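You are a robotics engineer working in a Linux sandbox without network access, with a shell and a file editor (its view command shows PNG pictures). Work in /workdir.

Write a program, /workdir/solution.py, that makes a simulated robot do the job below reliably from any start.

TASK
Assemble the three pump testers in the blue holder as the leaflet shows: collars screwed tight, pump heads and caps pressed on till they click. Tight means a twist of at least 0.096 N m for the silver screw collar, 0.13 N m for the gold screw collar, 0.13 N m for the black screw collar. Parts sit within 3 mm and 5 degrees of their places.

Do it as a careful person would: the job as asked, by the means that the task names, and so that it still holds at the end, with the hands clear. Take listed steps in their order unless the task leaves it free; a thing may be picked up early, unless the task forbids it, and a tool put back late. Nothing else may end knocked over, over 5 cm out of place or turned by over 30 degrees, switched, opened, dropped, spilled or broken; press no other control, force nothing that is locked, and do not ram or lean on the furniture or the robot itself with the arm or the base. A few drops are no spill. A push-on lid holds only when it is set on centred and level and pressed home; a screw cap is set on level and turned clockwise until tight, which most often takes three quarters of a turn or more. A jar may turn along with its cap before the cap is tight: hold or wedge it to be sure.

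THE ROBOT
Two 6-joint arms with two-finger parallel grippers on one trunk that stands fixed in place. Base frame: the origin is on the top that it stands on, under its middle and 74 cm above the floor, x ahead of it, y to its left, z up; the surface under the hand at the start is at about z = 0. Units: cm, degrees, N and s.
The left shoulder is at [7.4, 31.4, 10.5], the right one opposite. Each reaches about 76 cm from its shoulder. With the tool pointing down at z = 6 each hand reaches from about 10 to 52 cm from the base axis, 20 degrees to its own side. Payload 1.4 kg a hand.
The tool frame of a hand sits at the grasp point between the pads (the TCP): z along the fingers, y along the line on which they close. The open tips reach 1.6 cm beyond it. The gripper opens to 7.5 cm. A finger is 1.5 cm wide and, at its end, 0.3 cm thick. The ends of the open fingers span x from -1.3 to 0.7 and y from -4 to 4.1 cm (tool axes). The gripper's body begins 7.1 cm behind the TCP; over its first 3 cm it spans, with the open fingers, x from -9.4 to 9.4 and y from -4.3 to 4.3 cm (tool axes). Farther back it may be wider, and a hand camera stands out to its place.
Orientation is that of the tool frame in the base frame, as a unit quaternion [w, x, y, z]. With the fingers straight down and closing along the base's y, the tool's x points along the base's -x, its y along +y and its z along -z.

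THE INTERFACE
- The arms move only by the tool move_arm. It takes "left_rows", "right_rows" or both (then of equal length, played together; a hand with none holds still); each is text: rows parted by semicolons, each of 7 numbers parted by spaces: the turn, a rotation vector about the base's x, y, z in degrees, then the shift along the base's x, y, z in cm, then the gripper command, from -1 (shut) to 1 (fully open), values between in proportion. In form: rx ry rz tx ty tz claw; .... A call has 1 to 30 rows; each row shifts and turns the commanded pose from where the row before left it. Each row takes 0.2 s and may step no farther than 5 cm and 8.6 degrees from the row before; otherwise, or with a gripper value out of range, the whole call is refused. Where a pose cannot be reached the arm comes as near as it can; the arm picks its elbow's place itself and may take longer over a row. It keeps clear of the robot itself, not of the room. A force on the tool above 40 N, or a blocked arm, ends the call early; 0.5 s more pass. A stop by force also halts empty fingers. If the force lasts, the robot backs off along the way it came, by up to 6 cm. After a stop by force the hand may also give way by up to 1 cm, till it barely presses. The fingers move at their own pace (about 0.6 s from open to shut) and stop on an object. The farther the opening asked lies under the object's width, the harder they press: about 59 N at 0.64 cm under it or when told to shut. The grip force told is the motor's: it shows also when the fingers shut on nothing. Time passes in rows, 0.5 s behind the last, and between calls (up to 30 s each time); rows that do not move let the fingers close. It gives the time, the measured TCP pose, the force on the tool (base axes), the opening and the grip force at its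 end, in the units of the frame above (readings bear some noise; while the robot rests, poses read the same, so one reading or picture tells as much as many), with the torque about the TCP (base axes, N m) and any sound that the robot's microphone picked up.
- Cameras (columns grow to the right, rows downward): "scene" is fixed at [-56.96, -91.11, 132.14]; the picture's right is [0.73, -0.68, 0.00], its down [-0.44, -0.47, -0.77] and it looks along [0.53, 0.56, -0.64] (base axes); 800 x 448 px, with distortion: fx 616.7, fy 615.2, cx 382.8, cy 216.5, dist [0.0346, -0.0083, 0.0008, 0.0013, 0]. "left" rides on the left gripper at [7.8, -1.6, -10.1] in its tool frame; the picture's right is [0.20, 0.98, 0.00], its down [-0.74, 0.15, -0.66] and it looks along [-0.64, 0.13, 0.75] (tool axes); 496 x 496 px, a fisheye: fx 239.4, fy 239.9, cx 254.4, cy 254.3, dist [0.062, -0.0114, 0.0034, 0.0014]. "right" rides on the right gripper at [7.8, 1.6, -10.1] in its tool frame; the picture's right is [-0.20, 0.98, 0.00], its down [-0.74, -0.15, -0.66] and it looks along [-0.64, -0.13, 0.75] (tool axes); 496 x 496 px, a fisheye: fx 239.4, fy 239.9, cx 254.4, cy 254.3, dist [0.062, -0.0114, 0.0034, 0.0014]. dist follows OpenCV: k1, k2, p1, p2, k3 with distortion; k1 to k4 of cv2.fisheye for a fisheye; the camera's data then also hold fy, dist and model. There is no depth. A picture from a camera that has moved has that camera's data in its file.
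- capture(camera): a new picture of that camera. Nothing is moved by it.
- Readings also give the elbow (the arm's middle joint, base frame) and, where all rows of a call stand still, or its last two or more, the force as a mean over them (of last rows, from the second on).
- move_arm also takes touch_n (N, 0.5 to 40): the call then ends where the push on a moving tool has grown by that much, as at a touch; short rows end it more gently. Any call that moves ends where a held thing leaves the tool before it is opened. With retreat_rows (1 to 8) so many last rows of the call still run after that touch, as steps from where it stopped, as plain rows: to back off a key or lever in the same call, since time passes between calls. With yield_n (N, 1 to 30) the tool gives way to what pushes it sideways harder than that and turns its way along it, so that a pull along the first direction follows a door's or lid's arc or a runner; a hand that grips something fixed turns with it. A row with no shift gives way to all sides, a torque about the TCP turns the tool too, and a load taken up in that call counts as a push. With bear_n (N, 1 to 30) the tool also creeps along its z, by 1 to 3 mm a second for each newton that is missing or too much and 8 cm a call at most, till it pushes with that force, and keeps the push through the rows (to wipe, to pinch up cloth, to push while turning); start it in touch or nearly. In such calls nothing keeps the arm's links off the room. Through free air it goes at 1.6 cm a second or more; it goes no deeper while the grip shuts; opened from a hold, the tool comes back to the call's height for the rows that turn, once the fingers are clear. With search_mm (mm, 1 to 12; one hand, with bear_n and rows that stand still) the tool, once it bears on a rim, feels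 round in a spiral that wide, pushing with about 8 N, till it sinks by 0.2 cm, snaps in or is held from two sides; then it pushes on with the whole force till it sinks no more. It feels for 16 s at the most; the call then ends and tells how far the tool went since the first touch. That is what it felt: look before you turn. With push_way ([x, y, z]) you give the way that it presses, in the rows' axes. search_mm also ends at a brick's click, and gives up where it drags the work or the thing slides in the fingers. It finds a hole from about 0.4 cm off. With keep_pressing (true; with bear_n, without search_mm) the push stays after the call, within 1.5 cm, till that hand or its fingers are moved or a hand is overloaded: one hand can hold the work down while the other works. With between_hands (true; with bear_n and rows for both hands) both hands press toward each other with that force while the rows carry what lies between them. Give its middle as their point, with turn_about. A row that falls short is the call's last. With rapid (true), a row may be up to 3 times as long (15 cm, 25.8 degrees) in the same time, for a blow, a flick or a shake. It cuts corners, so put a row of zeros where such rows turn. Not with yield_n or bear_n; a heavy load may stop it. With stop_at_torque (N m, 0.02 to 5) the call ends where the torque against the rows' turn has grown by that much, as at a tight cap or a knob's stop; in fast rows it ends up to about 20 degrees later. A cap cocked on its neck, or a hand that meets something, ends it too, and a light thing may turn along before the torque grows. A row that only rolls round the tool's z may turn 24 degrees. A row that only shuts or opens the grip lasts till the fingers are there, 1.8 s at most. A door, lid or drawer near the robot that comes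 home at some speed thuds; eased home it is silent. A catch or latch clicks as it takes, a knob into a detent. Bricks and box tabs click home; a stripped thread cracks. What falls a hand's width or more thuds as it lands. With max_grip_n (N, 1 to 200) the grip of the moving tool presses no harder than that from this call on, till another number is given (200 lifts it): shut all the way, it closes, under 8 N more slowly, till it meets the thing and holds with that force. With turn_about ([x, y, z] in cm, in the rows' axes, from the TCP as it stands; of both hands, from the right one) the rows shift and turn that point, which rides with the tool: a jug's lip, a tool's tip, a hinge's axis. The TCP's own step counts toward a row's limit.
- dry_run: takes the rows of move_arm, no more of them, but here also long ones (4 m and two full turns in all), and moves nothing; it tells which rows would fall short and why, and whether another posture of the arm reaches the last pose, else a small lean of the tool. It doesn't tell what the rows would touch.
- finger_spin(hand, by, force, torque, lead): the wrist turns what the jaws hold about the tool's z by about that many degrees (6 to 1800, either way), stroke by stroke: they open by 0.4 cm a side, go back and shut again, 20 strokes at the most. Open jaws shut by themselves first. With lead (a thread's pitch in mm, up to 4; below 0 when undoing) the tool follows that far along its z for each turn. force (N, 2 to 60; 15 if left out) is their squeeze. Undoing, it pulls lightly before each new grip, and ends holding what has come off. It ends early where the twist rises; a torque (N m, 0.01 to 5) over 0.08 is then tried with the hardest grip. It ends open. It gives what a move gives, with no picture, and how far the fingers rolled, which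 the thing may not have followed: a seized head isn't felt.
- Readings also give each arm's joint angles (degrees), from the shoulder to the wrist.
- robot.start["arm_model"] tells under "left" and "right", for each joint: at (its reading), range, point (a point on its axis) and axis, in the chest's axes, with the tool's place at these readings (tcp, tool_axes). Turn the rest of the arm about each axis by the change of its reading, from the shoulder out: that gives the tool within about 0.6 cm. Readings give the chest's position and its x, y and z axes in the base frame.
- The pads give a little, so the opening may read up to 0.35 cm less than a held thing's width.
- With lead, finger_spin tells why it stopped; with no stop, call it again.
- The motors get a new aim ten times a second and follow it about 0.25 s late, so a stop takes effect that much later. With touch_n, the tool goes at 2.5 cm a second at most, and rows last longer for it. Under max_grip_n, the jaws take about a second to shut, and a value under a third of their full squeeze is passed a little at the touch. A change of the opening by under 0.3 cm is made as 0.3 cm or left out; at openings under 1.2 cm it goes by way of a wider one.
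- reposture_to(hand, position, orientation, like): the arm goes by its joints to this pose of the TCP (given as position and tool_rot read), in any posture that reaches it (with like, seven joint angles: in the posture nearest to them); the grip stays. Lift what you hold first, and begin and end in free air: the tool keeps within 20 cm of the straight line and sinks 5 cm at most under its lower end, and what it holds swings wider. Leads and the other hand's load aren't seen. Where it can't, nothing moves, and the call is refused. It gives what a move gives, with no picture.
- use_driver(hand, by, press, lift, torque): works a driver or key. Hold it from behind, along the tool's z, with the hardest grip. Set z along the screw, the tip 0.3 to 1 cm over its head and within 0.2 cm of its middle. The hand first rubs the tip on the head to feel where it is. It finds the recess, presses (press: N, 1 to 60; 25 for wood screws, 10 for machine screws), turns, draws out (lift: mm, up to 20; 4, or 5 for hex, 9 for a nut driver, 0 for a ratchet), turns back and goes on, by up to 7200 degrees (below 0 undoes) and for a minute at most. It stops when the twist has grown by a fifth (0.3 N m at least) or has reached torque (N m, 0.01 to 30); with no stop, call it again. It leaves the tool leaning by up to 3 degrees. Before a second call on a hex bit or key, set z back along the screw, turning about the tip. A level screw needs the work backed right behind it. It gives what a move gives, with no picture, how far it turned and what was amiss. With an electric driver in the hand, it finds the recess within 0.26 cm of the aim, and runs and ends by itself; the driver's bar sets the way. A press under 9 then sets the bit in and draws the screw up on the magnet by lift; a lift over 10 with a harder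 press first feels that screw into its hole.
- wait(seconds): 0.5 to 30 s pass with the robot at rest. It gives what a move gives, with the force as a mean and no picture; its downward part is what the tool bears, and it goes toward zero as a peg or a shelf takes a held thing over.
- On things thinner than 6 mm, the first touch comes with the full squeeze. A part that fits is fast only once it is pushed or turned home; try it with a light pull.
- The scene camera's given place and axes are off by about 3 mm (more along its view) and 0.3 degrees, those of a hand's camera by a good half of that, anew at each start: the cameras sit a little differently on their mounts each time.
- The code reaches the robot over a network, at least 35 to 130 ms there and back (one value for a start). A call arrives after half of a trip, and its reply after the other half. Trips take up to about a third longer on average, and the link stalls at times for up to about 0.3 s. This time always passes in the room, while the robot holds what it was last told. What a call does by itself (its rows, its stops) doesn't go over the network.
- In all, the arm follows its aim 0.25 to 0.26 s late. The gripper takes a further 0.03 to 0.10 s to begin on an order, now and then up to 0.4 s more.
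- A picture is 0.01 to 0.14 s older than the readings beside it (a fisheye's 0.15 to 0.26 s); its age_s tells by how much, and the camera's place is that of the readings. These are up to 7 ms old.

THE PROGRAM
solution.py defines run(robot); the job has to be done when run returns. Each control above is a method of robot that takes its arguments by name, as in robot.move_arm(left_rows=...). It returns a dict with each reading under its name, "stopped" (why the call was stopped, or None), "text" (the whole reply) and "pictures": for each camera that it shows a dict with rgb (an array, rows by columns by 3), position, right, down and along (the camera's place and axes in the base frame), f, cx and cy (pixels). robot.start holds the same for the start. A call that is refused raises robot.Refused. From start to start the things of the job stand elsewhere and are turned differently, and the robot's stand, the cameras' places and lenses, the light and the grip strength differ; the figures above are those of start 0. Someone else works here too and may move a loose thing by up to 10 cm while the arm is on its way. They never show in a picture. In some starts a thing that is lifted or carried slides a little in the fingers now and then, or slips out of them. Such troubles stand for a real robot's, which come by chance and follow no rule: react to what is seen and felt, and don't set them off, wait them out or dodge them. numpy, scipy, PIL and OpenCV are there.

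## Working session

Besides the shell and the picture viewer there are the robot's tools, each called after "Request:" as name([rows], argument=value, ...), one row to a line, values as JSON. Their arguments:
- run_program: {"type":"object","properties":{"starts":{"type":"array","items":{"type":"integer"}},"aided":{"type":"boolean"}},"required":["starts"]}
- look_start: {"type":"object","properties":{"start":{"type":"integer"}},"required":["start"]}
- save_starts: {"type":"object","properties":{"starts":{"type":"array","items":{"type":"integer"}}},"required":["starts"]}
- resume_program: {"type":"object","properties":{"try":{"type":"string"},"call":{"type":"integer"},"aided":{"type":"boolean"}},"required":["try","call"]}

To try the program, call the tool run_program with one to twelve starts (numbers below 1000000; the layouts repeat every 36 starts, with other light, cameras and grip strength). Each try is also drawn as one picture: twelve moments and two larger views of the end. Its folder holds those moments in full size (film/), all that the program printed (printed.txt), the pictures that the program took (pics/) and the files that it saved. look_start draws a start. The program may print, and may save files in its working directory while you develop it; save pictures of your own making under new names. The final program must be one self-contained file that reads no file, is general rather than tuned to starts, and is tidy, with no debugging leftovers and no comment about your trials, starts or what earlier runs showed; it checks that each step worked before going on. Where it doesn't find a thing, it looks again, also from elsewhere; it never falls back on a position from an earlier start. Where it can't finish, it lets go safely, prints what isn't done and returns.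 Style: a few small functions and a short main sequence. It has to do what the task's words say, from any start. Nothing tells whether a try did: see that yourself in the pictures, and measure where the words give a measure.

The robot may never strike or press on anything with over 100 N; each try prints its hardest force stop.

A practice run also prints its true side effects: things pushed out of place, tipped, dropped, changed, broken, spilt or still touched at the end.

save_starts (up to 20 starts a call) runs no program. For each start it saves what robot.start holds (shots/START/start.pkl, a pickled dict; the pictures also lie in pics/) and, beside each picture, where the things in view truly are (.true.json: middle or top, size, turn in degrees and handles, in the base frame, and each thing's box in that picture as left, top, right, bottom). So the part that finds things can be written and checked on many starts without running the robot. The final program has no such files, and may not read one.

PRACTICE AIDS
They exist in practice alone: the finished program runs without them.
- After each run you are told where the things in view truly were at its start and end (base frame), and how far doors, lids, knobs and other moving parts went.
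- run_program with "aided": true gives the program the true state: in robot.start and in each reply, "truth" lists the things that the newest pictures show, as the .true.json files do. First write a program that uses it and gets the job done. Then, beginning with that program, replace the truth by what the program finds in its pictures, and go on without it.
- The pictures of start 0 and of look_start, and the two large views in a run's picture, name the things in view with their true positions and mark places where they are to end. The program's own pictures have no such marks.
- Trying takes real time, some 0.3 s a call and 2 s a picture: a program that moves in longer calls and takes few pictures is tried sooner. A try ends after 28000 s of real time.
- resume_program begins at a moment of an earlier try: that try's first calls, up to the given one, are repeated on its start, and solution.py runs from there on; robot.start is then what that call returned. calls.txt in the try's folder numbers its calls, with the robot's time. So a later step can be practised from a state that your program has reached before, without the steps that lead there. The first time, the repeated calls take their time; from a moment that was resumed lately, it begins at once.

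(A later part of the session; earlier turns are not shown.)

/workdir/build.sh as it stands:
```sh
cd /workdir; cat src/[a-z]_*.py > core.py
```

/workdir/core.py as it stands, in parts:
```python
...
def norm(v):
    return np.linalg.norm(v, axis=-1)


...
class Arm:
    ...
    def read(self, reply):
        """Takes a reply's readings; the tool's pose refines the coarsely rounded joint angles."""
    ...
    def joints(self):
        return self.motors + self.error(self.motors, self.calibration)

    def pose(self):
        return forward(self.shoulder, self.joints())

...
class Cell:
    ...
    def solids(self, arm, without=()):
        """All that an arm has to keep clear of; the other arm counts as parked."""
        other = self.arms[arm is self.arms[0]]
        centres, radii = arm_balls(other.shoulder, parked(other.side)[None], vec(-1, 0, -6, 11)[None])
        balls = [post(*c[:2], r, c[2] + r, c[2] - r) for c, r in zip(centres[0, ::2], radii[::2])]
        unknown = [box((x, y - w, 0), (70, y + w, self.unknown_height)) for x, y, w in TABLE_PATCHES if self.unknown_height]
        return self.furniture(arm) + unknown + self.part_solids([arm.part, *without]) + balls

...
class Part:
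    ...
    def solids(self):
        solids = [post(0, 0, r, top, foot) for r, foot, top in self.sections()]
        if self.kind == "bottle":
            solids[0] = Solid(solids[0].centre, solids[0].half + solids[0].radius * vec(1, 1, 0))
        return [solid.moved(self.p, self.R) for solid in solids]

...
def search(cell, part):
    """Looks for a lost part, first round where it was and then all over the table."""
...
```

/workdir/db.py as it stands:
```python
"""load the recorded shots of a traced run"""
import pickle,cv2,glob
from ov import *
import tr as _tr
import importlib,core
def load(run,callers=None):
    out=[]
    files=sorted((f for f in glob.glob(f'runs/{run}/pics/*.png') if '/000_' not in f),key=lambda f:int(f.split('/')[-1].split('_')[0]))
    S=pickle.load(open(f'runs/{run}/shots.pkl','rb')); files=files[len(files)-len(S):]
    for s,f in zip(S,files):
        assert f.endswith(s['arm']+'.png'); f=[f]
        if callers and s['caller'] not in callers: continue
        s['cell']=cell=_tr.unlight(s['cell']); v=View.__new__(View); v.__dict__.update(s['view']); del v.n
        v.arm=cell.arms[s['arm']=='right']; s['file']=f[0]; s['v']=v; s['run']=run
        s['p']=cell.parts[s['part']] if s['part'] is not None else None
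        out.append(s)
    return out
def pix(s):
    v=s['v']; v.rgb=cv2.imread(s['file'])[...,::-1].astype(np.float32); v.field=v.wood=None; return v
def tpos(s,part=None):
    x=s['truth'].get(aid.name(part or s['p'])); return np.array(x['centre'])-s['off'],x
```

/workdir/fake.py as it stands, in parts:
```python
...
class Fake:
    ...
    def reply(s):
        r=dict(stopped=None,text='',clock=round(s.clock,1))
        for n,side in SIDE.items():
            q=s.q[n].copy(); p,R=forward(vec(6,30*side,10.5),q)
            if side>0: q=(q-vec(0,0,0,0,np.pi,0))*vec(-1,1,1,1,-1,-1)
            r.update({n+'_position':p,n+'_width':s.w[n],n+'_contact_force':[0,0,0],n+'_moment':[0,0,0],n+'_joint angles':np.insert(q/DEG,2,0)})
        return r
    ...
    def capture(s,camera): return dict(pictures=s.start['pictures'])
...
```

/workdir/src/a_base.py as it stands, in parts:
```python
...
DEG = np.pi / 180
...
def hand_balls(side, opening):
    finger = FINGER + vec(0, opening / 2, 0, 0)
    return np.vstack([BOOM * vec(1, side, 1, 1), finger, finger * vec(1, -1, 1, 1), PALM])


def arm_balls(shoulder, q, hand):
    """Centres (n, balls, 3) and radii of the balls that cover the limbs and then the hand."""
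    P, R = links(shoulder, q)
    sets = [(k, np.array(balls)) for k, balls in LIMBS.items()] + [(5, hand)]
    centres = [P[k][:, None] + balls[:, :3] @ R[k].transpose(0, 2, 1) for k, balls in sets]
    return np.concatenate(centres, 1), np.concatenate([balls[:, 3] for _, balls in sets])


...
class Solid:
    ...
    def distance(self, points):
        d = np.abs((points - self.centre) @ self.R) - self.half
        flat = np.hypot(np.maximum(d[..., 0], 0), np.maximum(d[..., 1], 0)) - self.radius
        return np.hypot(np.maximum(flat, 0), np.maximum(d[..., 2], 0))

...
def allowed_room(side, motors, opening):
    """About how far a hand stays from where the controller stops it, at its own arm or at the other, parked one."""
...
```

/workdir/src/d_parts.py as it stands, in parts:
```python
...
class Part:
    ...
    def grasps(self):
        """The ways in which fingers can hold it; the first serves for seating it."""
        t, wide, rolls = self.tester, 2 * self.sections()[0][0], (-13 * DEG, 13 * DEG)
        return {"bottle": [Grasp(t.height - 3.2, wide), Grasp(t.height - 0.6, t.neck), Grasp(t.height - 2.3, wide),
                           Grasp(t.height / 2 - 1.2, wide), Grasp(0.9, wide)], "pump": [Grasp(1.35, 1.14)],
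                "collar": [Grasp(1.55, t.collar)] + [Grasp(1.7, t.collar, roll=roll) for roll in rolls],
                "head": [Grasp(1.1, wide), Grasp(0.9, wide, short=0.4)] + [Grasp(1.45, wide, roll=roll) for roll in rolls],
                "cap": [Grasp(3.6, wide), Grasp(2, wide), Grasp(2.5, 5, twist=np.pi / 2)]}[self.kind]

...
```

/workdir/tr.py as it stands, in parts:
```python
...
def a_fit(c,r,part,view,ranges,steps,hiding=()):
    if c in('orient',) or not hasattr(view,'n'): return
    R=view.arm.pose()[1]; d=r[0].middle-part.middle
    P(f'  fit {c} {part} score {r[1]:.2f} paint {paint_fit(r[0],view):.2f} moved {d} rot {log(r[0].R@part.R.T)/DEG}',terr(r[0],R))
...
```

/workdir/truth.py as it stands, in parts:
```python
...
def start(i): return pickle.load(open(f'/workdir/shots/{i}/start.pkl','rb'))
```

```bash
cd /workdir; cat src/b_arm.py
```

```text
# ---------------------------------------------------------------- one arm

# A calibration holds the joints' zero and scale errors, their sag per N m, the turn and the
# shift of the camera on its mount, and the shift of the shoulder.
CALIBRATION_MEAN = np.r_[np.zeros(12), vec(0.05, 0.2, 0.2, 0.6) * DEG, np.zeros(9)]
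CALIBRATION_SIGMA = np.r_[[2.5 * DEG] * 6, 0.002, 0.008, [0.004] * 3, 0.002, vec(0.05, 0.15, 0.3, 0.4) * DEG,
                          [0.2 * DEG] * 3, [0.16] * 3, 0.8, 0.4, 0.5]
FULL_OPENING = 7.5
GRIP = vec(0, 0, 0.9)  # the point between the fingertips that holds a part
STIFFNESS = vec(80, 80, 80, 10, 10, 10)  # N m per radian
LEVERS = vec(36, 34, 30, 20, 20, 13)  # about how many cm the hand moves per radian
SIGNS = grid([1], *[(1, -1)] * 5)
PRESSES = range(6, 43, 3)
FADE = (2.4, 2.05, 1.7, 1.4, 1.15, 0.9, 0.7, 0)  # how a tremor dies away, in units of the friction


def friction(q):
    """How far friction can keep each joint from its aim."""
    return (vec(0.28, 0.3, 0.3, 0.65, 0.54, 0.43) + 0.065 * np.r_[0, np.abs(gravity(q)[:2]), 0, 0, 0]) * DEG


class Arm:
    """Moves one arm through true tool poses, which its calibration links to the motors' angles."""

    def __init__(self, robot, name):
        self.robot, self.name, self.side = robot, name, SIDE[name]
        self.nominal, self.calibration = vec(6, 30 * self.side, 10.5), CALIBRATION_MEAN.copy()
        self.opening, self.part, self.held, self.held_width = FULL_OPENING, None, None, 0.0
        self.bias, self.doubt, self.clicked, self.adrift = np.zeros(6), 1.0, False, False
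        self.read(robot.start)
        self.aim = self.motors.copy()
        p, R = forward(self.nominal, self.motors)
        lens = View(robot.start["pictures"][name])
        self.mount = R.T @ (lens.t - p), R.T @ lens.R

    def read(self, reply):
        """Takes a reply's readings; the tool's pose refines the coarsely rounded joint angles."""
        self.reply, self.width = reply, reply[self.name + "_width"]
        self.clicked |= bool(re.search("snap|click", str(reply.get("heard"))))
        self.force = np.array(reply[self.name + "_contact_force"])
        self.moment = np.array(reply[self.name + "_moment"])
        q = np.delete(reply[self.name + "_joint angles"], 2) * DEG
        if self.side > 0:
            q = q * vec(-1, 1, 1, 1, -1, -1) + vec(0, 0, 0, 0, np.pi, 0)
        J = jacobian(q)[:3]
        miss = reply[self.name + "_position"] - forward(self.nominal, q)[0]
        self.motors = q + J.T @ np.linalg.solve(J @ J.T + 400 * np.eye(3), miss)

    @property
    def shoulder(self):
        return self.nominal + self.calibration[22:]

    @staticmethod
    def error(q, calibration):
        sag = gravity(q) * calibration[12:16]
        return calibration[:6] + (q - (LOWEST + HIGHEST) / 2) * calibration[6:12] + sag @ np.eye(6)[1:5]

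    @property
    def is_parked(self):
        return np.abs(self.joints() - parked(self.side)).max() < 8 * DEG

    def joints(self):
        return self.motors + self.error(self.motors, self.calibration)

    def pose(self):
        return forward(self.shoulder, self.joints())

    def to_motors(self, q):
        return q - self.error(q - self.error(q, self.calibration), self.calibration)

    def camera_mount(self, calibration=None):
        calibration = self.calibration if calibration is None else calibration
        return self.mount[0] + calibration[19:22], self.mount[1] @ exp(calibration[16:19])

    def camera(self, motors, calibration):
        p, R = forward(self.nominal + calibration[22:], motors + self.error(motors, calibration))
        t, M = self.camera_mount(calibration)
        return R @ M, p + R @ t

    def look(self):
        self.read(self.robot.wait(seconds=0.5))
        view = View(self.robot.capture(camera=self.name)["pictures"][self.name])
        view.arm, view.motors, view.width, view.edges = self, self.motors, self.width, []
        view.R, view.t = self.camera(self.motors, self.calibration)
        return view

    def hold(self, part):
        """Notes how a part sits in the fingers now; `held` is a copy of it in the tool's frame."""
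        p, R = self.pose()
        self.part, self.held, self.held_width = part, part.placed(-p @ R, R.T), self.width

    def bringing(self, goal, height=0.0):
        """The tool's pose that brings the held part to a height above a goal."""
        R = goal.R @ self.held.R.T
        return goal.p - R @ self.held.p + height * UP, R

    @property
    def tip(self):
        return self.held.p if self.part else GRIP

    @property
    def span(self):
        return max(self.opening, self.width)

    def clearance(self, q, solids):
        """How far postures keep the arm, with what it holds, from the solids and from the controller's limits."""
        hand = np.vstack([hand_balls(self.side, self.span)] + ([self.held.balls()] if self.part else []))
        return np.minimum(clearance(self.shoulder, q, hand, solids), 1.3 * allowed_room(self.side, self.to_motors(q), self.span))

    def slack(self, q):
        """How far postures stay from the joints' ends and from the stretched elbow (radians)."""
        motors = self.to_motors(q)
        slack = np.minimum(motors - LOWEST, HIGHEST - motors).min(-1)
        return np.nan_to_num(np.minimum(slack, motors[..., 2] - 32 * DEG), nan=-1) - 1.5 * DEG

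    def strength(self, q, opening):
        """How hard postures can press down before their aims lie where the controller does not follow them."""
        motors, bearing, able, strength = self.to_motors(q), self.bearing(q, 1), True, np.zeros(len(q))
        for force in PRESSES:
            aims = motors + self.bias + force * bearing
            able &= norm(forward(self.nominal, aims)[0] - forward(self.nominal, motors)[0]) < 10.8
            able &= (np.minimum(aims - LOWEST, HIGHEST - aims).min(-1) > -2 * DEG) & (allowed_room(self.side, aims, opening) > 0)
            strength[able] = force
        return strength

    def send(self, aims, **options):
        """Plays motor aims as rows; tells whether the arm was stopped."""
        stopped = any(self.call(aims[i:i + 30], options) for i in range(0, len(aims), 30))
        if part := self.part:
            part.go(self.held.placed(*self.pose()))
            if self.width < self.held_width - 0.4:
                self.part = None
                raise part.lost("slipped out of the fingers", fell=True)
        return stopped

    def rows(self, aims, opening):
        """The steps from the present aim through more aims, and the argument that tells them to the robot."""
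        p, R = forward(self.nominal, np.vstack([self.aim, aims]))
        steps = np.c_[log(R[1:] @ R[:-1].transpose(0, 2, 1)) / DEG, np.diff(p, axis=0)]
        claw = np.clip(2 * opening / FULL_OPENING - 1, -1, 1)
        return steps, {self.name + "_rows": ";".join(" ".join(f"{v:.4f}" for v in (*step, claw)) for step in steps)}

    def barred(self, aims, opening):
        """The numbers of the aims at which a dry run has the arm meet the robot itself."""
        tight = np.argsort(allowed_room(self.side, aims, opening))[:16]
        tried = np.unique(np.r_[tight, np.linspace(0, len(aims) - 1, 14).astype(int)]) if len(aims) > 30 else np.arange(len(aims))
        try:
            text = self.robot.dry_run(**self.rows(aims[tried], opening)[1])["text"]
        except self.robot.Refused:
            return []
        short = re.search(r"short: row ([\d, ]+)[^(]*\([^)]*would meet", text)
        return [tried[int(k) - 1] for k in re.findall(r"\d+", short[1])] if short else []

    def call(self, aims, options):
        """Makes one call of rows, and keeps track of where it leaves the motors' aim."""
        path, (steps, rows) = np.vstack([self.aim, aims]), self.rows(aims, self.opening)
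        try:
            self.read(self.robot.move_arm(**rows, **options))
        except self.robot.Refused as refusal:
            raise Trouble(f"a move was refused: {refusal}") from refusal
        self.aim = self.motors + self.bias if self.reply["stopped"] else path[-1]
        if short := re.search(r"out of reach.*row (\d+):.*by ([\d.]+) cm and ([\d.]+) deg", self.reply["text"]):
            k, shift, angle = int(short[1]), float(short[2]), float(short[3])
            lack = (shift + 0.2 * angle) / (norm(steps[k - 1, 3:]) + 0.2 * norm(steps[k - 1, :3]) + 1e-9)
            self.aim = path[k] + min(lack, 1) * (path[k - 1] - path[k])
        stopped = bool(short or self.reply["stopped"])
        self.adrift |= stopped or allowed_room(self.side, path, self.span).min() < 0.4
        return stopped

    def play(self, aims, pace=3.5, rest=1):
        """Runs through motor aims in rows no longer than `pace` cm, then rests."""
        path = np.vstack([self.aim, aims])
        p, R = forward(self.shoulder, path)
        turns = norm(log(R[1:] @ R[:-1].transpose(0, 2, 1))) / DEG
        effort = np.maximum(norm(np.diff(p, axis=0)) / pace, turns / min(7.5, 3 * pace))
        along = np.r_[0, np.cumsum(effort + 1e-9)]
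        marks = np.linspace(0, along[-1], int(np.ceil(along[-1])) + 1)[1:]
        rows = np.array([np.interp(marks, along, joint) for joint in path.T]).T
        return self.send(np.vstack([rows] + [path[-1]] * rest))

    def swing(self, q):
        """Goes to motor angles by a straight line in the joints."""
        return self.play(np.linspace(self.aim, q, 40)[1:])

    def bearing(self, q, force):
        """How far the aims have to lie off for the tip to press down."""
        return -force / 100 * jacobian(q, self.tip)[..., 2, :] / STIFFNESS

    def aims_to(self, p, R, pace, force):
        """Motor aims along a straight line to a true pose, where the tip presses down with a force."""
        q = self.to_motors(inverse(self.shoulder, p, R))
        if np.isfinite(q).all():
            (p0, p1), (R0, R1) = forward(self.nominal, np.array([self.aim, q + self.bias + self.bearing(q, force)]))
            rows = int(max(norm(p1 - p0) / pace, norm(log(R1 @ R0.T)) / (2 * DEG))) + 1
            s = np.linspace(0, 1, rows + 1)[1:, None]
            q = inverse(self.nominal, p0 + s * (p1 - p0), exp(s * log(R1 @ R0.T)) @ R0)
        if np.isnan(q).any():
            raise Trouble("a straight move leaves the arm's reach")
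        return np.clip(q, LOWEST, HIGHEST)

    def tremble(self, aims, fade):
        """Plays aims with a tremor on them, which frees the joints from their friction."""
        J, tremors = jacobian(aims[-1], self.tip), SIGNS * friction(aims[-1])
        tremor = tremors[np.argmin(norm(tremors @ J.T * vec(1, 1, 1, 6, 6, 6)))]
        tremor *= min(1, 1.3 * DEG / norm(J[3:] @ tremor))
        swing = np.r_[[2.0] * len(aims), fade]
        swing[1::2] *= -1
        for share in (1, 0.5, 0.2):
            path = np.clip(np.vstack([aims] + [aims[-1]] * len(fade)) + share * swing[:, None] * tremor, LOWEST, HIGHEST)
            if allowed_room(self.side, path, self.span).min() > 1.2 or not self.barred(path, self.opening):
                break
        return self.send(path)

    def line(self, p, R, pace=0.9, force=0.0, fade=FADE):
        return self.tremble(self.aims_to(p, R, pace, force), fade)

    def push(self, p, R, force):
        return self.send(self.aims_to(p, R, 0.9, force))

    def orbit(self, axis, p, R, start, end, force=0.0):
        """Takes the tool, from a pose turned by `start`, round an upright axis through a point."""
        T = turn(2, np.linspace(start, end, int(abs(end - start) / (3 * DEG)) + 3))
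        q = self.to_motors(inverse(self.shoulder, axis + T @ (p - axis), T @ R))
        lead = np.tanh(np.gradient(q, axis=0) / abs(end - start) * len(q) * 60) * friction(q[-1])
        aims = q + self.bias + lead + self.bearing(q, force)
        return self.play(np.clip(aims, LOWEST, HIGHEST), 2.5, 0)

    def regain(self):
        """Stops and the controller's limits leave the motors' aim unknown; at rest in free air, the joints show it."""
        if self.adrift:
            self.tremble(self.aim[None], FADE)
            self.aim, self.bias, self.doubt, self.adrift = self.motors, np.zeros(6), 1.0, False

    def lift(self, height):
        """Goes straight up, as far as the arm reaches."""
        p, R = self.pose()
        places = p + np.linspace(0, height, 9)[:, None] * UP
        places = places[self.slack(inverse(self.shoulder, places, R)) > -DEG]
        if len(places):
            self.line(places[-1], R, fade=[0])
        self.regain()

    def miss(self, p, R):
        """The shift of the tip and the turn that are lacking to a pose of the tool."""
        p0, R0 = self.pose()
        return np.r_[p + R @ self.tip - p0 - R0 @ self.tip, log(R @ R0.T)]

    def settle(self, p, R, within=0.07, tries=4):
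        """In free air, brings the tip onto its place, and learns by how much the joints rest off their aims."""
        for _ in range(tries):
            if self.line(p, R):
                break
            miss = self.miss(p, R)
            bias = self.bias + self.doubt * np.clip(np.linalg.solve(jacobian(self.joints(), self.tip), miss), -DEG, DEG)
            self.bias, self.doubt = np.clip(bias, -DEG, DEG), 0.5
            self.aim = self.aim + self.bias - bias  # more than that means that the aim is not where it was thought
            if norm(miss * vec(1, 1, 0.4, 4, 4, 4)) < within:
                break
        self.adrift |= norm(self.miss(p, R)[:3]) > 0.5

    def grip(self, opening, force=None):
        """Sets the opening; shutting is done with a limit on the force."""
        self.opening, self.part = opening, None if opening else self.part
        self.send([self.aim] * (4 if force else 2), **({"max_grip_n": force} if force else {}))

    def waypoints(self, ends):
        """Postures above two postures and, at random, above the way between them."""
        share = np.r_[[0, 1] * 3, RANDOM.uniform(0, 1, 400)][:, None]
        p, R = forward(self.shoulder, ends[0] + share * (ends[1] - ends[0]))
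        p[:6, 2] += (3, 3, 6, 6, 10, 10)
        p[6:] += np.c_[RANDOM.normal(0, 7, (400, 2)), RANDOM.uniform(0, 1, 400) * np.maximum(32 - p[6:, 2], 3)]
        R[6:] = turn(2, RANDOM.normal(0, 0.4, 400)) @ R[6:]
        q = inverse(self.shoulder, p, R)
        q = q[np.isfinite(q).all(1)]
        return np.clip(q, LOWEST + 8 * DEG, HIGHEST - 8 * DEG)

    def route(self, goal, solids, margin):
        """Motor aims along a free way to a posture, from a lazily checked road map; or None."""
        ends = np.array([self.joints(), goal])
        at_ends = self.clearance(ends, solids)

        def free(q):
            need = [np.maximum(room - 0.3 + 0.25 * norm((q - end) * LEVERS), min(room - 0.05, 0)) for end, room in zip(ends, at_ends)]
            return (upright(q) > lowest) & (self.clearance(q, solids) >= np.minimum(np.minimum(*need), margin))

        def upright(q):
            full = self.part and self.part.kind == "bottle"
            return forward(self.shoulder, q)[1][:, 2] @ self.held.R[:, 2] if full else np.ones(len(q))

        def leg(i, j):
            if (i, j) not in legs:
                steps = np.linspace(nodes[i], nodes[j], int(length[i, j] / 1.2) + 3)[1:]
                legs[i, j] = np.clip(self.to_motors(steps) + self.bias, LOWEST, HIGHEST) if free(steps[:-1]).all() else None
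            return legs[i, j]

        lowest = upright(ends).min() - 0.1
        nodes = self.waypoints(ends)
        nodes = np.vstack([ends, nodes[free(nodes)][:80]])
        length, legs, dry_runs = norm((nodes[:, None] - nodes) * LEVERS), {}, 0
        for _ in range(300):
            before = dijkstra(length + 4 * (length > 0), indices=1, return_predecessors=True)[1]
            if before[0] < 0 or dry_runs > 12:
                break
            way = [(0, before[0])]
            while (i := way[-1][1]) != 1:
                way.append((i, before[i]))
            if not (blocked := next((pair for pair in way if leg(*pair) is None), None)):
                aims, dry_runs = np.vstack([legs[pair] for pair in way]), dry_runs + 1
                if not (barred := self.barred(aims, self.opening)):
                    return aims
                blocked = [pair for pair in way for _ in legs[pair]][barred[0]]
            length[blocked] = length[blocked[::-1]] = 0
        return None

    def travel(self, p, R, solids):
        self.regain()
        for margin in (2.2, 1.3, 0.7):
            aims = self.route(inverse(self.shoulder, p, R), solids, margin)
            if aims is not None:
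                self.doubt = 1.0
                if self.play(aims, 3.5 if margin > 2 else 2) and (self.reply["stopped"] or norm(self.miss(p, R)[:3]) > 1.5):
                    raise Trouble(f"the {self.name} arm was stopped on its way")
                return
        raise Trouble(f"no free way for the {self.name} arm")
```

```bash
cd /workdir; sed -i "s/if c in('orient',) or/if c in('orient','refined') or/" tr.py; grep -n "STAND\b\|COLUMN\|def allowed_room\|def clearance\|def arm_balls\|def hand_balls\|BOOM" src/*.py; sed -n '/^def arm_balls/,/^class View/p' src/a_base.py | head -120; grep -l "leant" runs/04*/trace.txt; grep -c "leant" runs/04[1-5]*/trace.txt | grep -v ":0"
```

```text
src/a_base.py:161:BOOM = np.array([(1.5, -0.7, -12.6, 1.2), (5, -1.2, -12.5, 1.2), (8.4, -1.6, -10.8, 1.7), (10.3, -1.6, -12.3, 2.1)])
src/a_base.py:162:COLUMN = 4.4  # radius of an arm's foot
src/a_base.py:167:def hand_balls(side, opening):
src/a_base.py:169:    return np.vstack([BOOM * vec(1, side, 1, 1), finger, finger * vec(1, -1, 1, 1), PALM])
src/a_base.py:172:def arm_balls(shoulder, q, hand):
src/a_base.py:205:def clearance(shoulder, q, hand, solids):
src/a_base.py:210:    column = post(*shoulder[:2], COLUMN, 14)
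src/a_base.py:227:GUARDED_BOOM = np.array([(8.8, -2.2, -9.55, 1.4), (11.05, -2.25, -13.85, 1.4), (8, -0.35, -10.7, 0.55)])
src/a_base.py:238:def allowed_room(side, motors, opening):
src/a_base.py:241:    hand = np.vstack([half, half * vec(1, -1, 1, 1), GUARDED_BOOM * vec(1, side, 1, 1)])
src/a_base.py:251:STAND = [post(0, 0, 5.3, 11), Solid(vec(-7.5, 0, 33), vec(0, 0, 25), 4, turn(1, -0.32)),
src/b_arm.py:107:    def clearance(self, q, solids):
src/c_cell.py:65:        solids = [solid.moved(*self.frame(self.stand)) for solid in STAND]
src/c_cell.py:67:        solids += [post(*other.shoulder[:2], COLUMN, 0.5 if other is arm else 14) for other in self.arms]
src/c_cell.py:188:    balls = hand_balls(arm.side, width)[len(BOOM):]
def arm_balls(shoulder, q, hand):
    """Centres (n, balls, 3) and radii of the balls that cover the limbs and then the hand."""
    P, R = links(shoulder, q)
    sets = [(k, np.array(balls)) for k, balls in LIMBS.items()] + [(5, hand)]
    centres = [P[k][:, None] + balls[:, :3] @ R[k].transpose(0, 2, 1) for k, balls in sets]
    return np.concatenate(centres, 1), np.concatenate([balls[:, 3] for _, balls in sets])


@dataclass
class Solid:
    """A box whose upright edges are rounded by `radius`; with no width it is a cylinder."""
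    centre: np.ndarray
    half: np.ndarray
    radius: float = 0.0
    R: np.ndarray = field(default_factory=lambda: np.eye(3))

    def distance(self, points):
        d = np.abs((points - self.centre) @ self.R) - self.half
        flat = np.hypot(np.maximum(d[..., 0], 0), np.maximum(d[..., 1], 0)) - self.radius
        return np.hypot(np.maximum(flat, 0), np.maximum(d[..., 2], 0))

    def moved(self, p, R):
        return Solid(p + R @ self.centre, self.half, self.radius, R @ self.R)


def box(low, high):
    return Solid(np.add(low, high) / 2, np.subtract(high, low) / 2)


def post(x, y, radius, top, foot=0.0):
    return Solid(vec(x, y, (foot + top) / 2), vec(0, 0, (top - foot) / 2), radius)


def clearance(shoulder, q, hand, solids):
    """How far the arm stays from the solids, the table and itself, at each posture."""
    centres, radii = arm_balls(shoulder, q, hand)
    limbs = sum(map(len, LIMBS.values()))
    free = ((centres[..., 2] - radii) * np.where(radii < 0.5, 5, 1.4)).min(1)
    column = post(*shoulder[:2], COLUMN, 14)
    free = np.minimum(free, (column.distance(centres[:, limbs:]) - radii[limbs:]).min(1))
    between = norm(centres[:, limbs + 2:, None][:, ::2] - centres[:, None, :8])
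    free = np.minimum(free, 1 + 2 * (between - radii[limbs + 2::2, None] - radii[:8]).min((1, 2)))
    low, high = centres.min((0, 1)) - 8, centres.max((0, 1)) + 8
    for solid in solids:
        if norm(solid.centre - np.clip(solid.centre, low, high)) < norm(solid.half) + solid.radius:
            free = np.minimum(free, (solid.distance(centres) - radii).min(1))
    return free


# The controller keeps a hand clear of both arms. Roughly, it sees the hand as these balls, and
# the arms as rows of (link, solid, skin); the last row counts for the other arm only.
GUARDED_FINGER = np.array([(-0.4, -1.7, 0.45, 1.7), (0.55, -0.45, 1.2, 0.85), (-2.5, 0.65, 0.05, 0.25),
                           (-3.6, 0.6, -1.15, 0.35), (-4.75, 0.05, -2.8, 0.95)])
GUARDED_PALM = np.array([(-7.75, 2.55, -6.55, 2.55), (-4.2, 2.1, -6.35, 2.75), (0.05, 3.35, -5.65, 1.45),
                         (-0.25, 1.85, -3.05, 1.9), (-0.7, 3.15, -7.85, 1.7), (-4.6, 0.3, -14.1, 3.3)])
GUARDED_BOOM = np.array([(8.8, -2.2, -9.55, 1.4), (11.05, -2.25, -13.85, 1.4), (8, -0.35, -10.7, 0.55)])
KEEP_OUT = ((0, Solid(vec(-0.1, 0, -8.15), vec(0.45, 7.35, 3.1), 3.4), 0), (1, Solid(vec(0.9, 0, -0.5), vec(0, 0, 0.2)), 5.25),
            (1, Solid(vec(2.6, 0, -0.1), vec(1.15, 0, 0.75), 1.5), 1.05), (2, Solid(vec(0.35, 0, 13.3), vec(0.5, 1.4, 13)), 1.9),
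            (2, Solid(vec(0.2, 0, 26.2), vec(0, 2.1, 0)), 3.6), (3, Solid(vec(11.8, 0, 6), vec(12, 1, 0)), 3.1))
PARKED = vec(55, -42, 120, 55, 90, 0) * DEG


def parked(side):
    return PARKED * vec(side, 1, 1, 1, 1, 1)


def allowed_room(side, motors, opening):
    """About how far a hand stays from where the controller stops it, at its own arm or at the other, parked one."""
    half = np.vstack([GUARDED_FINGER + vec(0, opening / 2, 0, 0), GUARDED_PALM])
    hand = np.vstack([half, half * vec(1, -1, 1, 1), GUARDED_BOOM * vec(1, side, 1, 1)])
    p, R = forward(np.zeros(3), motors)
    centres, room = p[:, None] + hand[:, :3] @ R.transpose(0, 2, 1), []
    for points, posture, rows in (centres, motors, KEEP_OUT[:-1]), (centres + vec(0, 60 * side, 0), parked(-side)[None], KEEP_OUT):
        P, R = links(np.zeros(3), posture)
        local = [points] + [(points - P[k][:, None]) @ R[k] for k in range(3)]
        room += [(solid.distance(local[link]) - hand[:, 3]).min(1) - skin for link, solid, skin in rows]
    return np.min(room, 0)


STAND = [post(0, 0, 5.3, 11), Solid(vec(-7.5, 0, 33), vec(0, 0, 25), 4, turn(1, -0.32)),
         box((2.4, 20, 0), (9.6, 40, 0.5)), box((2.4, -40, 0), (9.6, -20, 0.5))]


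# ---------------------------------------------------------------- cameras

class View:
runs/041_start134/trace.txt
runs/045_start172/trace.txt
runs/041_start134/trace.txt:8
runs/045_start172/trace.txt:11
```

```bash
cd /workdir; grep -B6 -A3 "leant" runs/041_start134/trace.txt | cut -c1-200 | head -60; sed -n 150,171p src/a_base.py; cat > s29.py <<'EOF'
import db
from db import *
np.set_printoptions(precision=2,suppress=True,linewidth=200)
for run,n in (('045_start172',395),):
    S=db.load(run); s=[s for s in S if s['n']==n][0]; cell=s['cell']; arm=cell.arms[s['arm']=='right']
    print('stand',cell.stand,'holder',cell.holder,'off',s['off'],'shoulder',arm.shoulder,'joints',arm.joints()/DEG,arm.motors/DEG)
    q=arm.joints()[None]; c,r=arm_balls(arm.shoulder,q,hand_balls(arm.side,5.4))
    for k,so in enumerate(cell.solids(arm)):
        d=so.distance(c[0])-r
        if d.min()<5: print(k,so.centre,so.half,so.radius,d.min(),d.argmin(),c[0][d.argmin()],r[d.argmin()])
    print(allowed_room(arm.side,arm.motors[None],5.4))
    print(c[0][:20],r[:20])
EOF
python3 s29.py
```

```text
[1233 1532]    travel left [11.15 24.42  6.03] miss [-0.5  -0.13  0.04] q [-17.61  -8.9  138.91  72.62 100.01 -18.9 ]
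[1235 1533] look approach left
[1235 1533]   fit <genexpr> serum head score 0.70 paint 0.82 moved [-0.15 -0.45  0.  ] rot [0. 0. 0.] T-B [ 0.36 -0.1   0.  ] (along -0.36 across -0.10) tilt 0/0
[1236 1533]   dry left hand would fall short: row 1 (row 1: the arm would meet the robot's body; short by 0.4 cm and 1.0 degrees
[1238 1534]   !! left hand out of reach, approached as far as the arm can: row 1 (row 1: the arm would meet the robot's body; short by 0.3 cm and 1.0 degrees) | stopped: None
[1238 1534]    settle approach [11.   23.97  6.03] miss [-0.49 -0.39  0.03] rot [-0.13  1.7   0.08] lines 1 bias [-0.29 -0.54  0.15  0.24 -0.14 -0.38]
[1240 1537]   !! the left forearm leant on something, up to 6 N | stopped: None
[1242 1539]   !! the left forearm leant on something, up to 9 N | stopped: None
[1244 1542]   !! the left forearm leant on something, up to 5 N | stopped: None
[1246 1544]   !! the left forearm leant on something, up to 5 N | stopped: None
[1248 1547]   !! the left forearm leant on something, up to 9 N | stopped: None
[1248 1547]    settle approach [11.   23.97  2.03] miss [ 0.18 -0.14 -0.22] rot [-0.21 -0.55  0.04] lines 5 bias [-0.78  0.73  0.65 -1.    0.49 -1.  ]
[1249 1548]   !! the left forearm leant on something, up to 7 N | stopped: None
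[1249 1548]    grip pick (0, 55) w 1.37 f 53.6
[1250 1549]   !! the left forearm leant on something, up to 7 N | stopped: None
[1251 1549] look measure_hold left
[1251 1549]   fit measure_hold serum head score 0.51 paint 0.60 moved [0.18 0.05 0.  ] rot [0. 0. 0.] T-B [ 0.18 -0.06 -0.  ] (along -0.18 across -0.06) tilt 0/0
[1251 1549]   HOLD serum head held [-0.82  0.04  2.13] T-B [ 0.27 -0.06 -0.01] (along -0.27 across -0.06) tilt 0/0
[1252 1549]   dry left hand would fall short: row 4, 5, 6 (row 4: the arm would meet the robot's body; short by 0.4 cm and 1.0 d
[1253 1549]   dry left hand would fall short: row 5 (row 5: the arm would meet the robot's body; short by 0.5 cm and 2.0 degrees
[1254 1549]   dry left hand would fall short: row 5 (row 5: the arm would meet the robot's body; short by 0.6 cm and 1.0 degrees
[1255 1551]   !! left hand out of reach, approached as far as the arm can: row 4 (row 4: the arm would meet the robot's body; short by 0.4 cm and 0.0 degrees)|the left forearm leant on something, up t
[1255 1551]    line lift [10.81 24.09  6.25] f 0 miss [-0.15  0.06  2.22] rot [0.25 0.54 0.19] F [ 1.7  0.2 -4. ] w 1.37 
[1255 1551]    REGAIN lift [ 0.04 -1.28 -1.5   3.33 -0.08 -0.18]
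[1259 1558]    travel left [22.12 -3.51  6.25] miss [ 0.02  0.06 -0.49] q [-47.39  32.01  85.62  68.91 119.29 -68.4 ]
    return turn(2, yaw) @ turn(0, roll) @ turn(1, -np.asarray(tilt)) @ DOWN


# ---------------------------------------------------------------- collision model

FINGER = np.array([(x, y, z, r) for z, y, r, xs in (
    (1.35, 0.15, 0.27, (-0.35, 0.4)), (0.5, 0.25, 0.45, (-0.9, 0.3)), (-0.6, 0.3, 0.5, (-1.7, -0.7, 0.3)),
    (-2, 0.6, 0.8, (-2.5, -1.3, 0)), (-3.7, 0.9, 1.15, (-3.6, -1.9, -0.2)),
    (-5.7, 1.2, 1.6, (-5.4, -3, -0.5)), (-6.9, 1.2, 1.4, (-8,))) for x in xs])
PALM = np.array([(x, y, -8.4, 2.2) for x in (-7.4, -4.4, -1.2) for y in (-2.6, 0, 2.6)]
                + [(-4.4, 0, z, 3.2) for z in (-12, -15.5)])
BOOM = np.array([(1.5, -0.7, -12.6, 1.2), (5, -1.2, -12.5, 1.2), (8.4, -1.6, -10.8, 1.7), (10.3, -1.6, -12.3, 2.1)])
COLUMN = 4.4  # radius of an arm's foot
LIMBS = {1: [(0, 0, z, 4.6) for z in (9, 15, 21, 26.4)], 2: [(x, 0, 6, 4.2) for x in (4, 10, 16, 21)],
         3: [(0, 0, 0, 4.5), (3.5, 0, -2.5, 3.5), (4.5, 0, -7.4, 3.5), (7.3, 0, -7.4, 3.6)]}


def hand_balls(side, opening):
    finger = FINGER + vec(0, opening / 2, 0, 0)
    return np.vstack([BOOM * vec(1, side, 1, 1), finger, finger * vec(1, -1, 1, 1), PALM])


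stand [0.9 0.  0. ] holder [32.52  8.03  0.  ] off [-0.92 -0.03  0.  ] shoulder [ 6.82 29.94 10.2 ] joints [-84.48  24.1   68.66  69.81  91.49   8.52] [-85.48  23.18  69.72  68.93  90.09   6.4 ]
27 [  9.75 -10.72   4.55] [2.1  2.1  4.55] 0.0 4.034205879929674 34 [  8.12 -10.31  13.4 ] 0.27
28 [  9.75 -10.72   9.85] [0.   0.   0.75] 1.2 2.5745221701376795 34 [  8.12 -10.31  13.4 ] 0.27
57 [ -1.74 -20.07  26.52] [0.  0.  4.6] 4.6 3.354101391772755 49 [  6.57 -15.77  23.77] 1.4
[3.02]
[[  7.36  24.29  18.41]
 [  7.6   21.85  23.89]
 [  7.84  19.41  29.37]
 [  8.05  17.22  34.3 ]
 [  8.46  12.95  40.1 ]
 [  9.04   6.99  39.81]
 [  9.61   1.02  39.52]
 [ 10.09  -3.95  39.27]
 [ 10.43  -7.43  39.11]
 [ 10.82 -11.5   37.77]
 [ 11.06 -13.91  33.39]
 [ 11.31 -16.56  34.23]
 [ 10.29  -5.19  26.42]
 [  9.99  -1.86  25.27]
 [  9.79   0.89  22.62]
 [  9.89   3.15  23.48]
 [ 13.77 -11.33  13.74]
 [ 13.81 -10.61  13.52]
 [ 13.84 -11.6   14.72]
 [ 13.91 -10.46  14.36]] [4.6  4.6  4.6  4.6  4.2  4.2  4.2  4.2  4.5  3.5  3.5  3.6  1.2  1.2  1.7  2.1  0.27 0.27 0.45 0.45]
```

View /workdir/runs/045_start172/film.png

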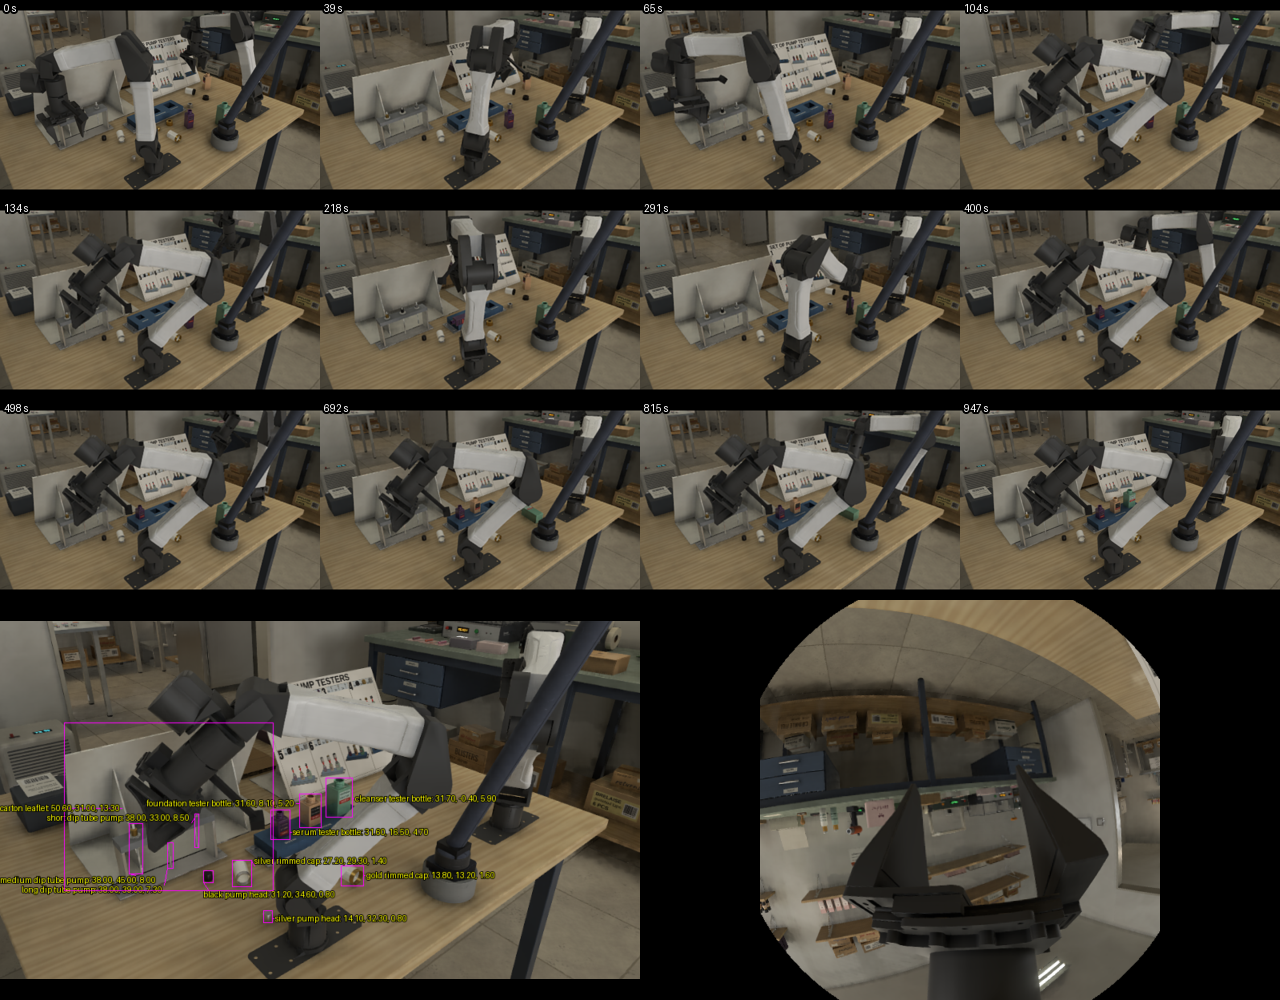

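```bash
cd /workdir; show(){ awk -v a=$2 -v b=$3 '{n=substr($1,2)+0; if(n>=a&&n<=b)print}' runs/045_start$1/trace.txt | cut -c1-260; }; show 172 386 393; cat >> s29.py <<'EOF'
o=cell.arms[arm is cell.arms[0]]
print(o.joints()/DEG,o.motors/DEG,o.shoulder,o.pose()[0])
c2,r2=arm_balls(o.shoulder,o.joints()[None],hand_balls(o.side,5.4))
d=norm(c[0][:,None]-c2[0])-r[:,None]-r2
for k in np.argsort(d.ravel())[:6]:
    i,j=np.unravel_index(k,d.shape); print(i,j,d[i,j],c[0][i],c2[0][j])
print(c2[0][:12])
print(arm.reply['left_elbow'],arm.reply['right_elbow'])
EOF
python3 s29.py | tail -22; ls runs/045_start172/; ls runs/045_start172/pics | awk '$1>="390" && $1<"412"'
```

```text
[386 608]    line lift [32.47  7.41 11.19] f 0 miss [-0.42 -0.23 -0.64] rot [-1.34  1.29 -0.08] F [-3.8 -3.1 -2.3] w 4.67 
[388 609] look shows right
[388 609]   as_seen shows shift [0.18 0.13 0.11] edges 56 
[388 609]   fit shows foundation bottle score 0.41 paint 0.19 moved [ 0.05 -0.01 -0.02] rot [0. 0. 0.] T-B [ 0.09  0.29 -0.1 ] (along -0.29 across -0.08) tilt 0/0
[388 609] DONE foundation bottle hops 1 time 80 T-B [0.  0.1 0. ] tilt 0/0
[390 616]    travel right [ 17.58 -47.65  21.9 ] miss [-0.43  0.34 -1.24] q [-54.4  -41.82 117.95  59.08  90.3   -0.2 ]
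[391 616] PICK cleanser bottle left at [  9.75 -10.72   5.3 ] grasp 0 pitch 15 spin 270 score 0.99  T-B [-0.13  0.35  0.  ] tilt 0/0
[393 622]   !! the left forearm leant on something, up to 7 N | stopped: None
[393 622]    travel left [  9.77 -10.49  13.27] miss [-1.2  -0.01 -1.62] q [-85.48  23.17  69.71  68.93  90.09   6.4 ]
 [ 13.84 -11.6   14.72]
 [ 13.91 -10.46  14.36]] [4.6  4.6  4.6  4.6  4.2  4.2  4.2  4.2  4.5  3.5  3.5  3.6  1.2  1.2  1.7  2.1  0.27 0.27 0.45 0.45]
[-54.72 -42.28 118.75  53.89  89.78  -0.28] [-54.4  -41.82 117.95  59.08  90.3   -0.2 ] [  5.18 -29.94  10.92] [ 17.98 -47.97  23.11]
49 2 3.798092243494196 [  6.57 -15.77  23.77] [ -1.83 -20.04  26.46]
49 1 3.8530755891135797 [  6.57 -15.77  23.77] [  0.5  -23.33  22.02]
50 2 4.330354036964065 [  7.9  -14.82  25.05] [ -1.83 -20.04  26.46]
50 1 4.878539484252682 [  7.9  -14.82  25.05] [  0.5  -23.33  22.02]
46 1 5.304307357146811 [  6.73 -13.66  21.85] [  0.5  -23.33  22.02]
46 2 5.423830532414561 [  6.73 -13.66  21.85] [ -1.83 -20.04  26.46]
[[  2.83 -26.63  17.58]
 [  0.5  -23.33  22.02]
 [ -1.83 -20.04  26.46]
 [ -3.93 -17.07  30.45]
 [ -2.49 -19.1   37.22]
 [  0.88 -23.86  38.62]
 [  4.25 -28.63  40.03]
 [  7.05 -32.59  41.2 ]
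 [  9.02 -35.37  42.02]
 [ 11.43 -38.78  43.07]
 [ 13.96 -42.35  40.66]
 [ 15.01 -43.83  42.79]]
[6.98, 17.59, 34.8] [-3.09, -17.3, 30.09]
calls.txt
ck_129.pkl
ck_157.pkl
ck_178.pkl
ck_224.pkl
ck_322.pkl
ck_343.pkl
ck_391.pkl
ck_406.pkl
ck_438.pkl
ck_474.pkl
ck_513.pkl
ck_535.pkl
film
film.png
log.pkl
pics
printed.txt
shots.pkl
solution.py
trace.txt
393_right.json
393_right.png
400_right.json
400_right.png
405_right.json
405_right.png
```

```bash
cd /workdir; cat > s30.py <<'EOF'
import re,glob,numpy as np
np.set_printoptions(precision=2,suppress=True,linewidth=200)
rows=[]
for f in sorted(glob.glob('runs/03[6-9]*/trace.txt')+glob.glob('runs/04*/trace.txt')):
    L=open(f).read().split('\n'); cur=None
    for l in L:
        if 'PICK' in l: cur=dict(f=f[5:-10],pick=l[:110],s=[],out='',lean=0); rows.append(cur)
        elif cur is not None and 'settle approach' in l:
            m=re.search(r'miss \[(.*?)\] rot \[(.*?)\]',l); cur['s'].append(np.array((m[1]+' '+m[2]).split(),float))
        elif cur is not None and 'leant' in l: cur['lean']+=1
        elif cur is not None and 'Trying' in l and not cur['out']: cur['out']=l.split('again:')[1]
        elif cur is not None and 'HOLD' in l and not cur['out']: cur['out']='held'
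print(len(rows))
for r in rows:
    if len(r['s'])>=2:
        a=r['s'][0]
        if np.hypot(*a[:2])>0.5 or abs(a[2])>0.8 or np.linalg.norm(a[3:])>3 or 'reached' in r['out'] or 'held up' in r['out']: print(r['f'],re.sub(r'at \[.*?\]','',r['pick'])[:80],a,r['s'][1][:3],r['lean'],r['out'][:50])
EOF
python3 s30.py; grep -n "^LOWEST\|^HIGHEST" src/a_base.py
```

```text
865
037_start62 [2177 1583] PICK serum head right  grasp 1 pitch 40 spin 165 score 0.02 RELAY [1 [-1.47  0.28 -0.15  0.42  0.46  0.52] [-1.41  0.09 -4.23] 0  the fingers are held up on their way to the serum
037_start75 [230 256] PICK foundation bottle left  grasp 0 pitch 20 spin 180 score 0.94  T-B [-0.17  0.08 -0.81  0.86  0.52 -0.04] [-0.04 -0.04 -0.  ] 0 held
038_start64 [170 242] PICK cleanser bottle left  grasp 0 pitch 15 spin 90 score 0.99  T-B [- [-0.63  0.29 -0.57  1.87 -0.67 -1.49] [-0.02 -0.06  0.13] 6 held
038_start69 [851 1362] PICK serum head left  grasp 0 pitch -35 spin 210 score 0.25  T-B [ 0. [-0.2   0.21  0.05 -0.09 -0.16 -0.43] [-0.33  0.15 -0.69] 0  the fingers are held up on their way to the serum
038_start70 [833 1282] PICK cleanser head right  grasp 0 pitch -35 spin 15 score 0.35  T-B [ [-0.15  0.12 -0.35  0.36 -0.72  0.01] [-0.13 -0.02 -4.25] 0  the fingers are held up on their way to the clean
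038_start93 [1024 1593] PICK serum head left  grasp 0 pitch 95 spin 0 score 0.04 RELAY [17.0 [ 0.02 -0.02  0.05  0.64  0.02 -0.09] [-0.71  0.44 -0.89] 0  the fingers are held up on their way to the serum
038_start98 [736 1145] PICK serum collar left  grasp 0 pitch 25 spin 262 score 0.87  T-B [-0 [-0.04 -0.08  0.48 -2.13 -1.37  0.16] [-0.2   0.25 -0.92] 0  the fingers are held up on their way to the serum
041_start134 [1231 1377] PICK serum head left  grasp 1 pitch -30 spin 0 score 0.06 RELAY [21. [-0.49 -0.39  0.03 -0.13  1.7   0.08] [ 0.18 -0.14 -0.22] 8 held
044_start144 [337 535] PICK cleanser bottle left  grasp 1 pitch -60 spin 82 score 0.37 RELAY  [ 0.11  0.04  0.34 -0.05 -0.11  0.02] [ 0.65  0.   -2.8 ] 0  the fingers are held up on their way to the clean
044_start144 [415 780] PICK serum bottle left  grasp 1 pitch -60 spin 90 score 0.15 RELAY [ 2 [-0.15  0.12 -0.07  0.24  0.42  0.19] [-0.93  0.38 -1.  ] 0  the fingers are held up on their way to the serum
044_start144 [430 836] PICK serum bottle left  grasp 1 pitch -65 spin 75 score 0.09 RELAY [ 2 [ 0.03 -0.15  0.03 -0.13 -0.   -0.08] [-0.63  0.29 -0.89] 0  the fingers are held up on their way to the serum
044_start147 [351 472] PICK serum bottle left  grasp 0 pitch -15 spin 270 score 0.59  T-B [0. [-0.2   0.08 -0.09  0.25  0.38  0.25] [-0.1  -0.02 -1.7 ] 0  the fingers are held up on their way to the serum
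044_start149 [484 717] PICK cleanser bottle right  grasp 0 pitch 15 spin 0 score 0.99  T-B [- [-0.8   0.24 -1.02 -1.67  2.15  0.15] [-0.88  0.17 -2.76] 0  the fingers are held up on their way to the clean
044_start149 [537 796] PICK cleanser bottle right  grasp 1 pitch 65 spin 278 score 0.39 RELAY [-0.11  0.02 -0.09 -0.04  0.36 -0.18] [-0.19 -0.62 -2.66] 0  the fingers are held up on their way to the clean
044_start152 [229 335] PICK foundation bottle right  grasp 1 pitch 70 spin 270 score 0.12 REL [ 0.08  0.04 -0.    0.26 -0.12  0.02] [ 0.27  0.1  -2.44] 0  the fingers are held up on their way to the found
044_start152 [283 536] PICK foundation bottle left  grasp 1 pitch -55 spin 82 score 0.32 RELA [ 0.1   0.    0.27 -0.31 -0.06  0.14] [-0.06  0.51 -2.06] 0  the fingers are held up on their way to the found
044_start152 [311 665] PICK foundation bottle left  grasp 1 pitch -70 spin 75 score 0.27 RELA [ 0.11 -0.1  -0.13  0.69  0.04 -0.34] [ 0.15 -0.11 -2.95] 0  the fingers are held up on their way to the found
044_start152 [616 1336] PICK foundation bottle left  grasp 1 pitch 70 spin 7 score 0.39 RELAY [-0.16  0.1  -0.08  0.29  0.69 -0.01] [ 0.1  -0.07 -2.37] 0  the fingers are held up on their way to the found
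044_start159 [549 907] PICK foundation bottle left  grasp 1 pitch -45 spin 180 score 0.45 REL [ 0.02  0.08 -0.1   0.3  -0.06 -0.03] [-0.95  1.89 -2.23] 0  the fingers are held up on their way to the found
045_start163 [330 484] PICK serum bottle left  grasp 1 pitch 80 spin 202 score 0.03 RELAY [16 [-0.07  0.09 -0.05  0.04 -0.06 -0.09] [-0.74  0.84 -2.83] 0  the serum bottle is not reached by the fingers.
045_start163 [391 606] PICK serum bottle left  grasp 1 pitch 85 spin 202 score 0.05 RELAY [ 3 [ 0.01  0.13  0.03  0.1   0.17 -0.15] [-0.89  0.6  -2.01] 0  the serum bottle is not reached by the fingers.
045_start163 [436 675] PICK serum bottle left  grasp 1 pitch 85 spin 195 score 0.03 RELAY [23 [-0.17  0.1  -0.14  0.22  0.29 -0.03] [-0.88  0.38 -1.18] 0  the serum bottle is not reached by the fingers.
045_start172 [391 616] PICK cleanser bottle left  grasp 0 pitch 15 spin 270 score 0.99  T-B [ [-1.08  0.07 -1.13  2.28  0.27 -1.63] [ 1.12  0.29 -2.05] 11  the cleanser bottle is not reached by the fingers
045_start172 [474 744] PICK cleanser bottle left  grasp 1 pitch 75 spin 352 score 0.38 RELAY  [ 0.13 -0.34  1.08 -2.84 -2.57  3.16] [ 0.13 -0.06 -2.07] 0  the cleanser bottle is not reached by the fingers
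045_start173 [426 615] PICK cleanser bottle right  grasp 0 pitch 50 spin 270 score 0.53  T-B  [-0.12  0.17 -0.05  0.52  0.2  -0.03] [-0.33  0.1  -0.59] 0  the cleanser bottle is not reached by the fingers
89:LOWEST = vec(-140, -80, 12, -85, 22, -118) * DEG
90:HIGHEST = vec(140, 110, 168, 88, 158, 118) * DEG
```

```bash
cd /workdir; sed -i 's/Grasp(t.height - 0.6, t.neck)/Grasp(t.height - 0.35, t.neck)/' src/d_parts.py; sh build.sh; grep -n "move_arm\|dry" runs/045_start172/calls.txt | sed -n '/^39[0-9]/p' | cut -c1-140; cp solution.py harness_solution.py; cat > solution.py <<'EOF'
import cv2
def run(robot):
    print(robot.start['text'][:1500])
    for cam in ('scene','left','right'):
        robot.capture(camera=cam)
EOF
sed -n 385,402p runs/045_start172/calls.txt | cut -c1-120
```

```text
390:390 615.6 s move_arm
391:391 615.8 s dry_run
392:392 616.3 s dry_run
393:393 621.9 s move_arm
396:396 624.5 s move_arm
397:397 628.0 s move_arm
398:398 630.6 s move_arm
399:399 633.0 s move_arm
385 606.2 s move_arm
386 608.1 s move_arm
387 609.2 s wait
388 609.3 s capture
389 610.0 s dry_run
390 615.6 s move_arm
391 615.8 s dry_run
392 616.3 s dry_run
393 621.9 s move_arm
394 623.2 s wait
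395 623.4 s capture
396 624.5 s move_arm
397 628.0 s move_arm
398 630.6 s move_arm
399 633.0 s move_arm
400 635.5 s move_arm
401 637.9 s move_arm
402 639.4 s move_arm
```

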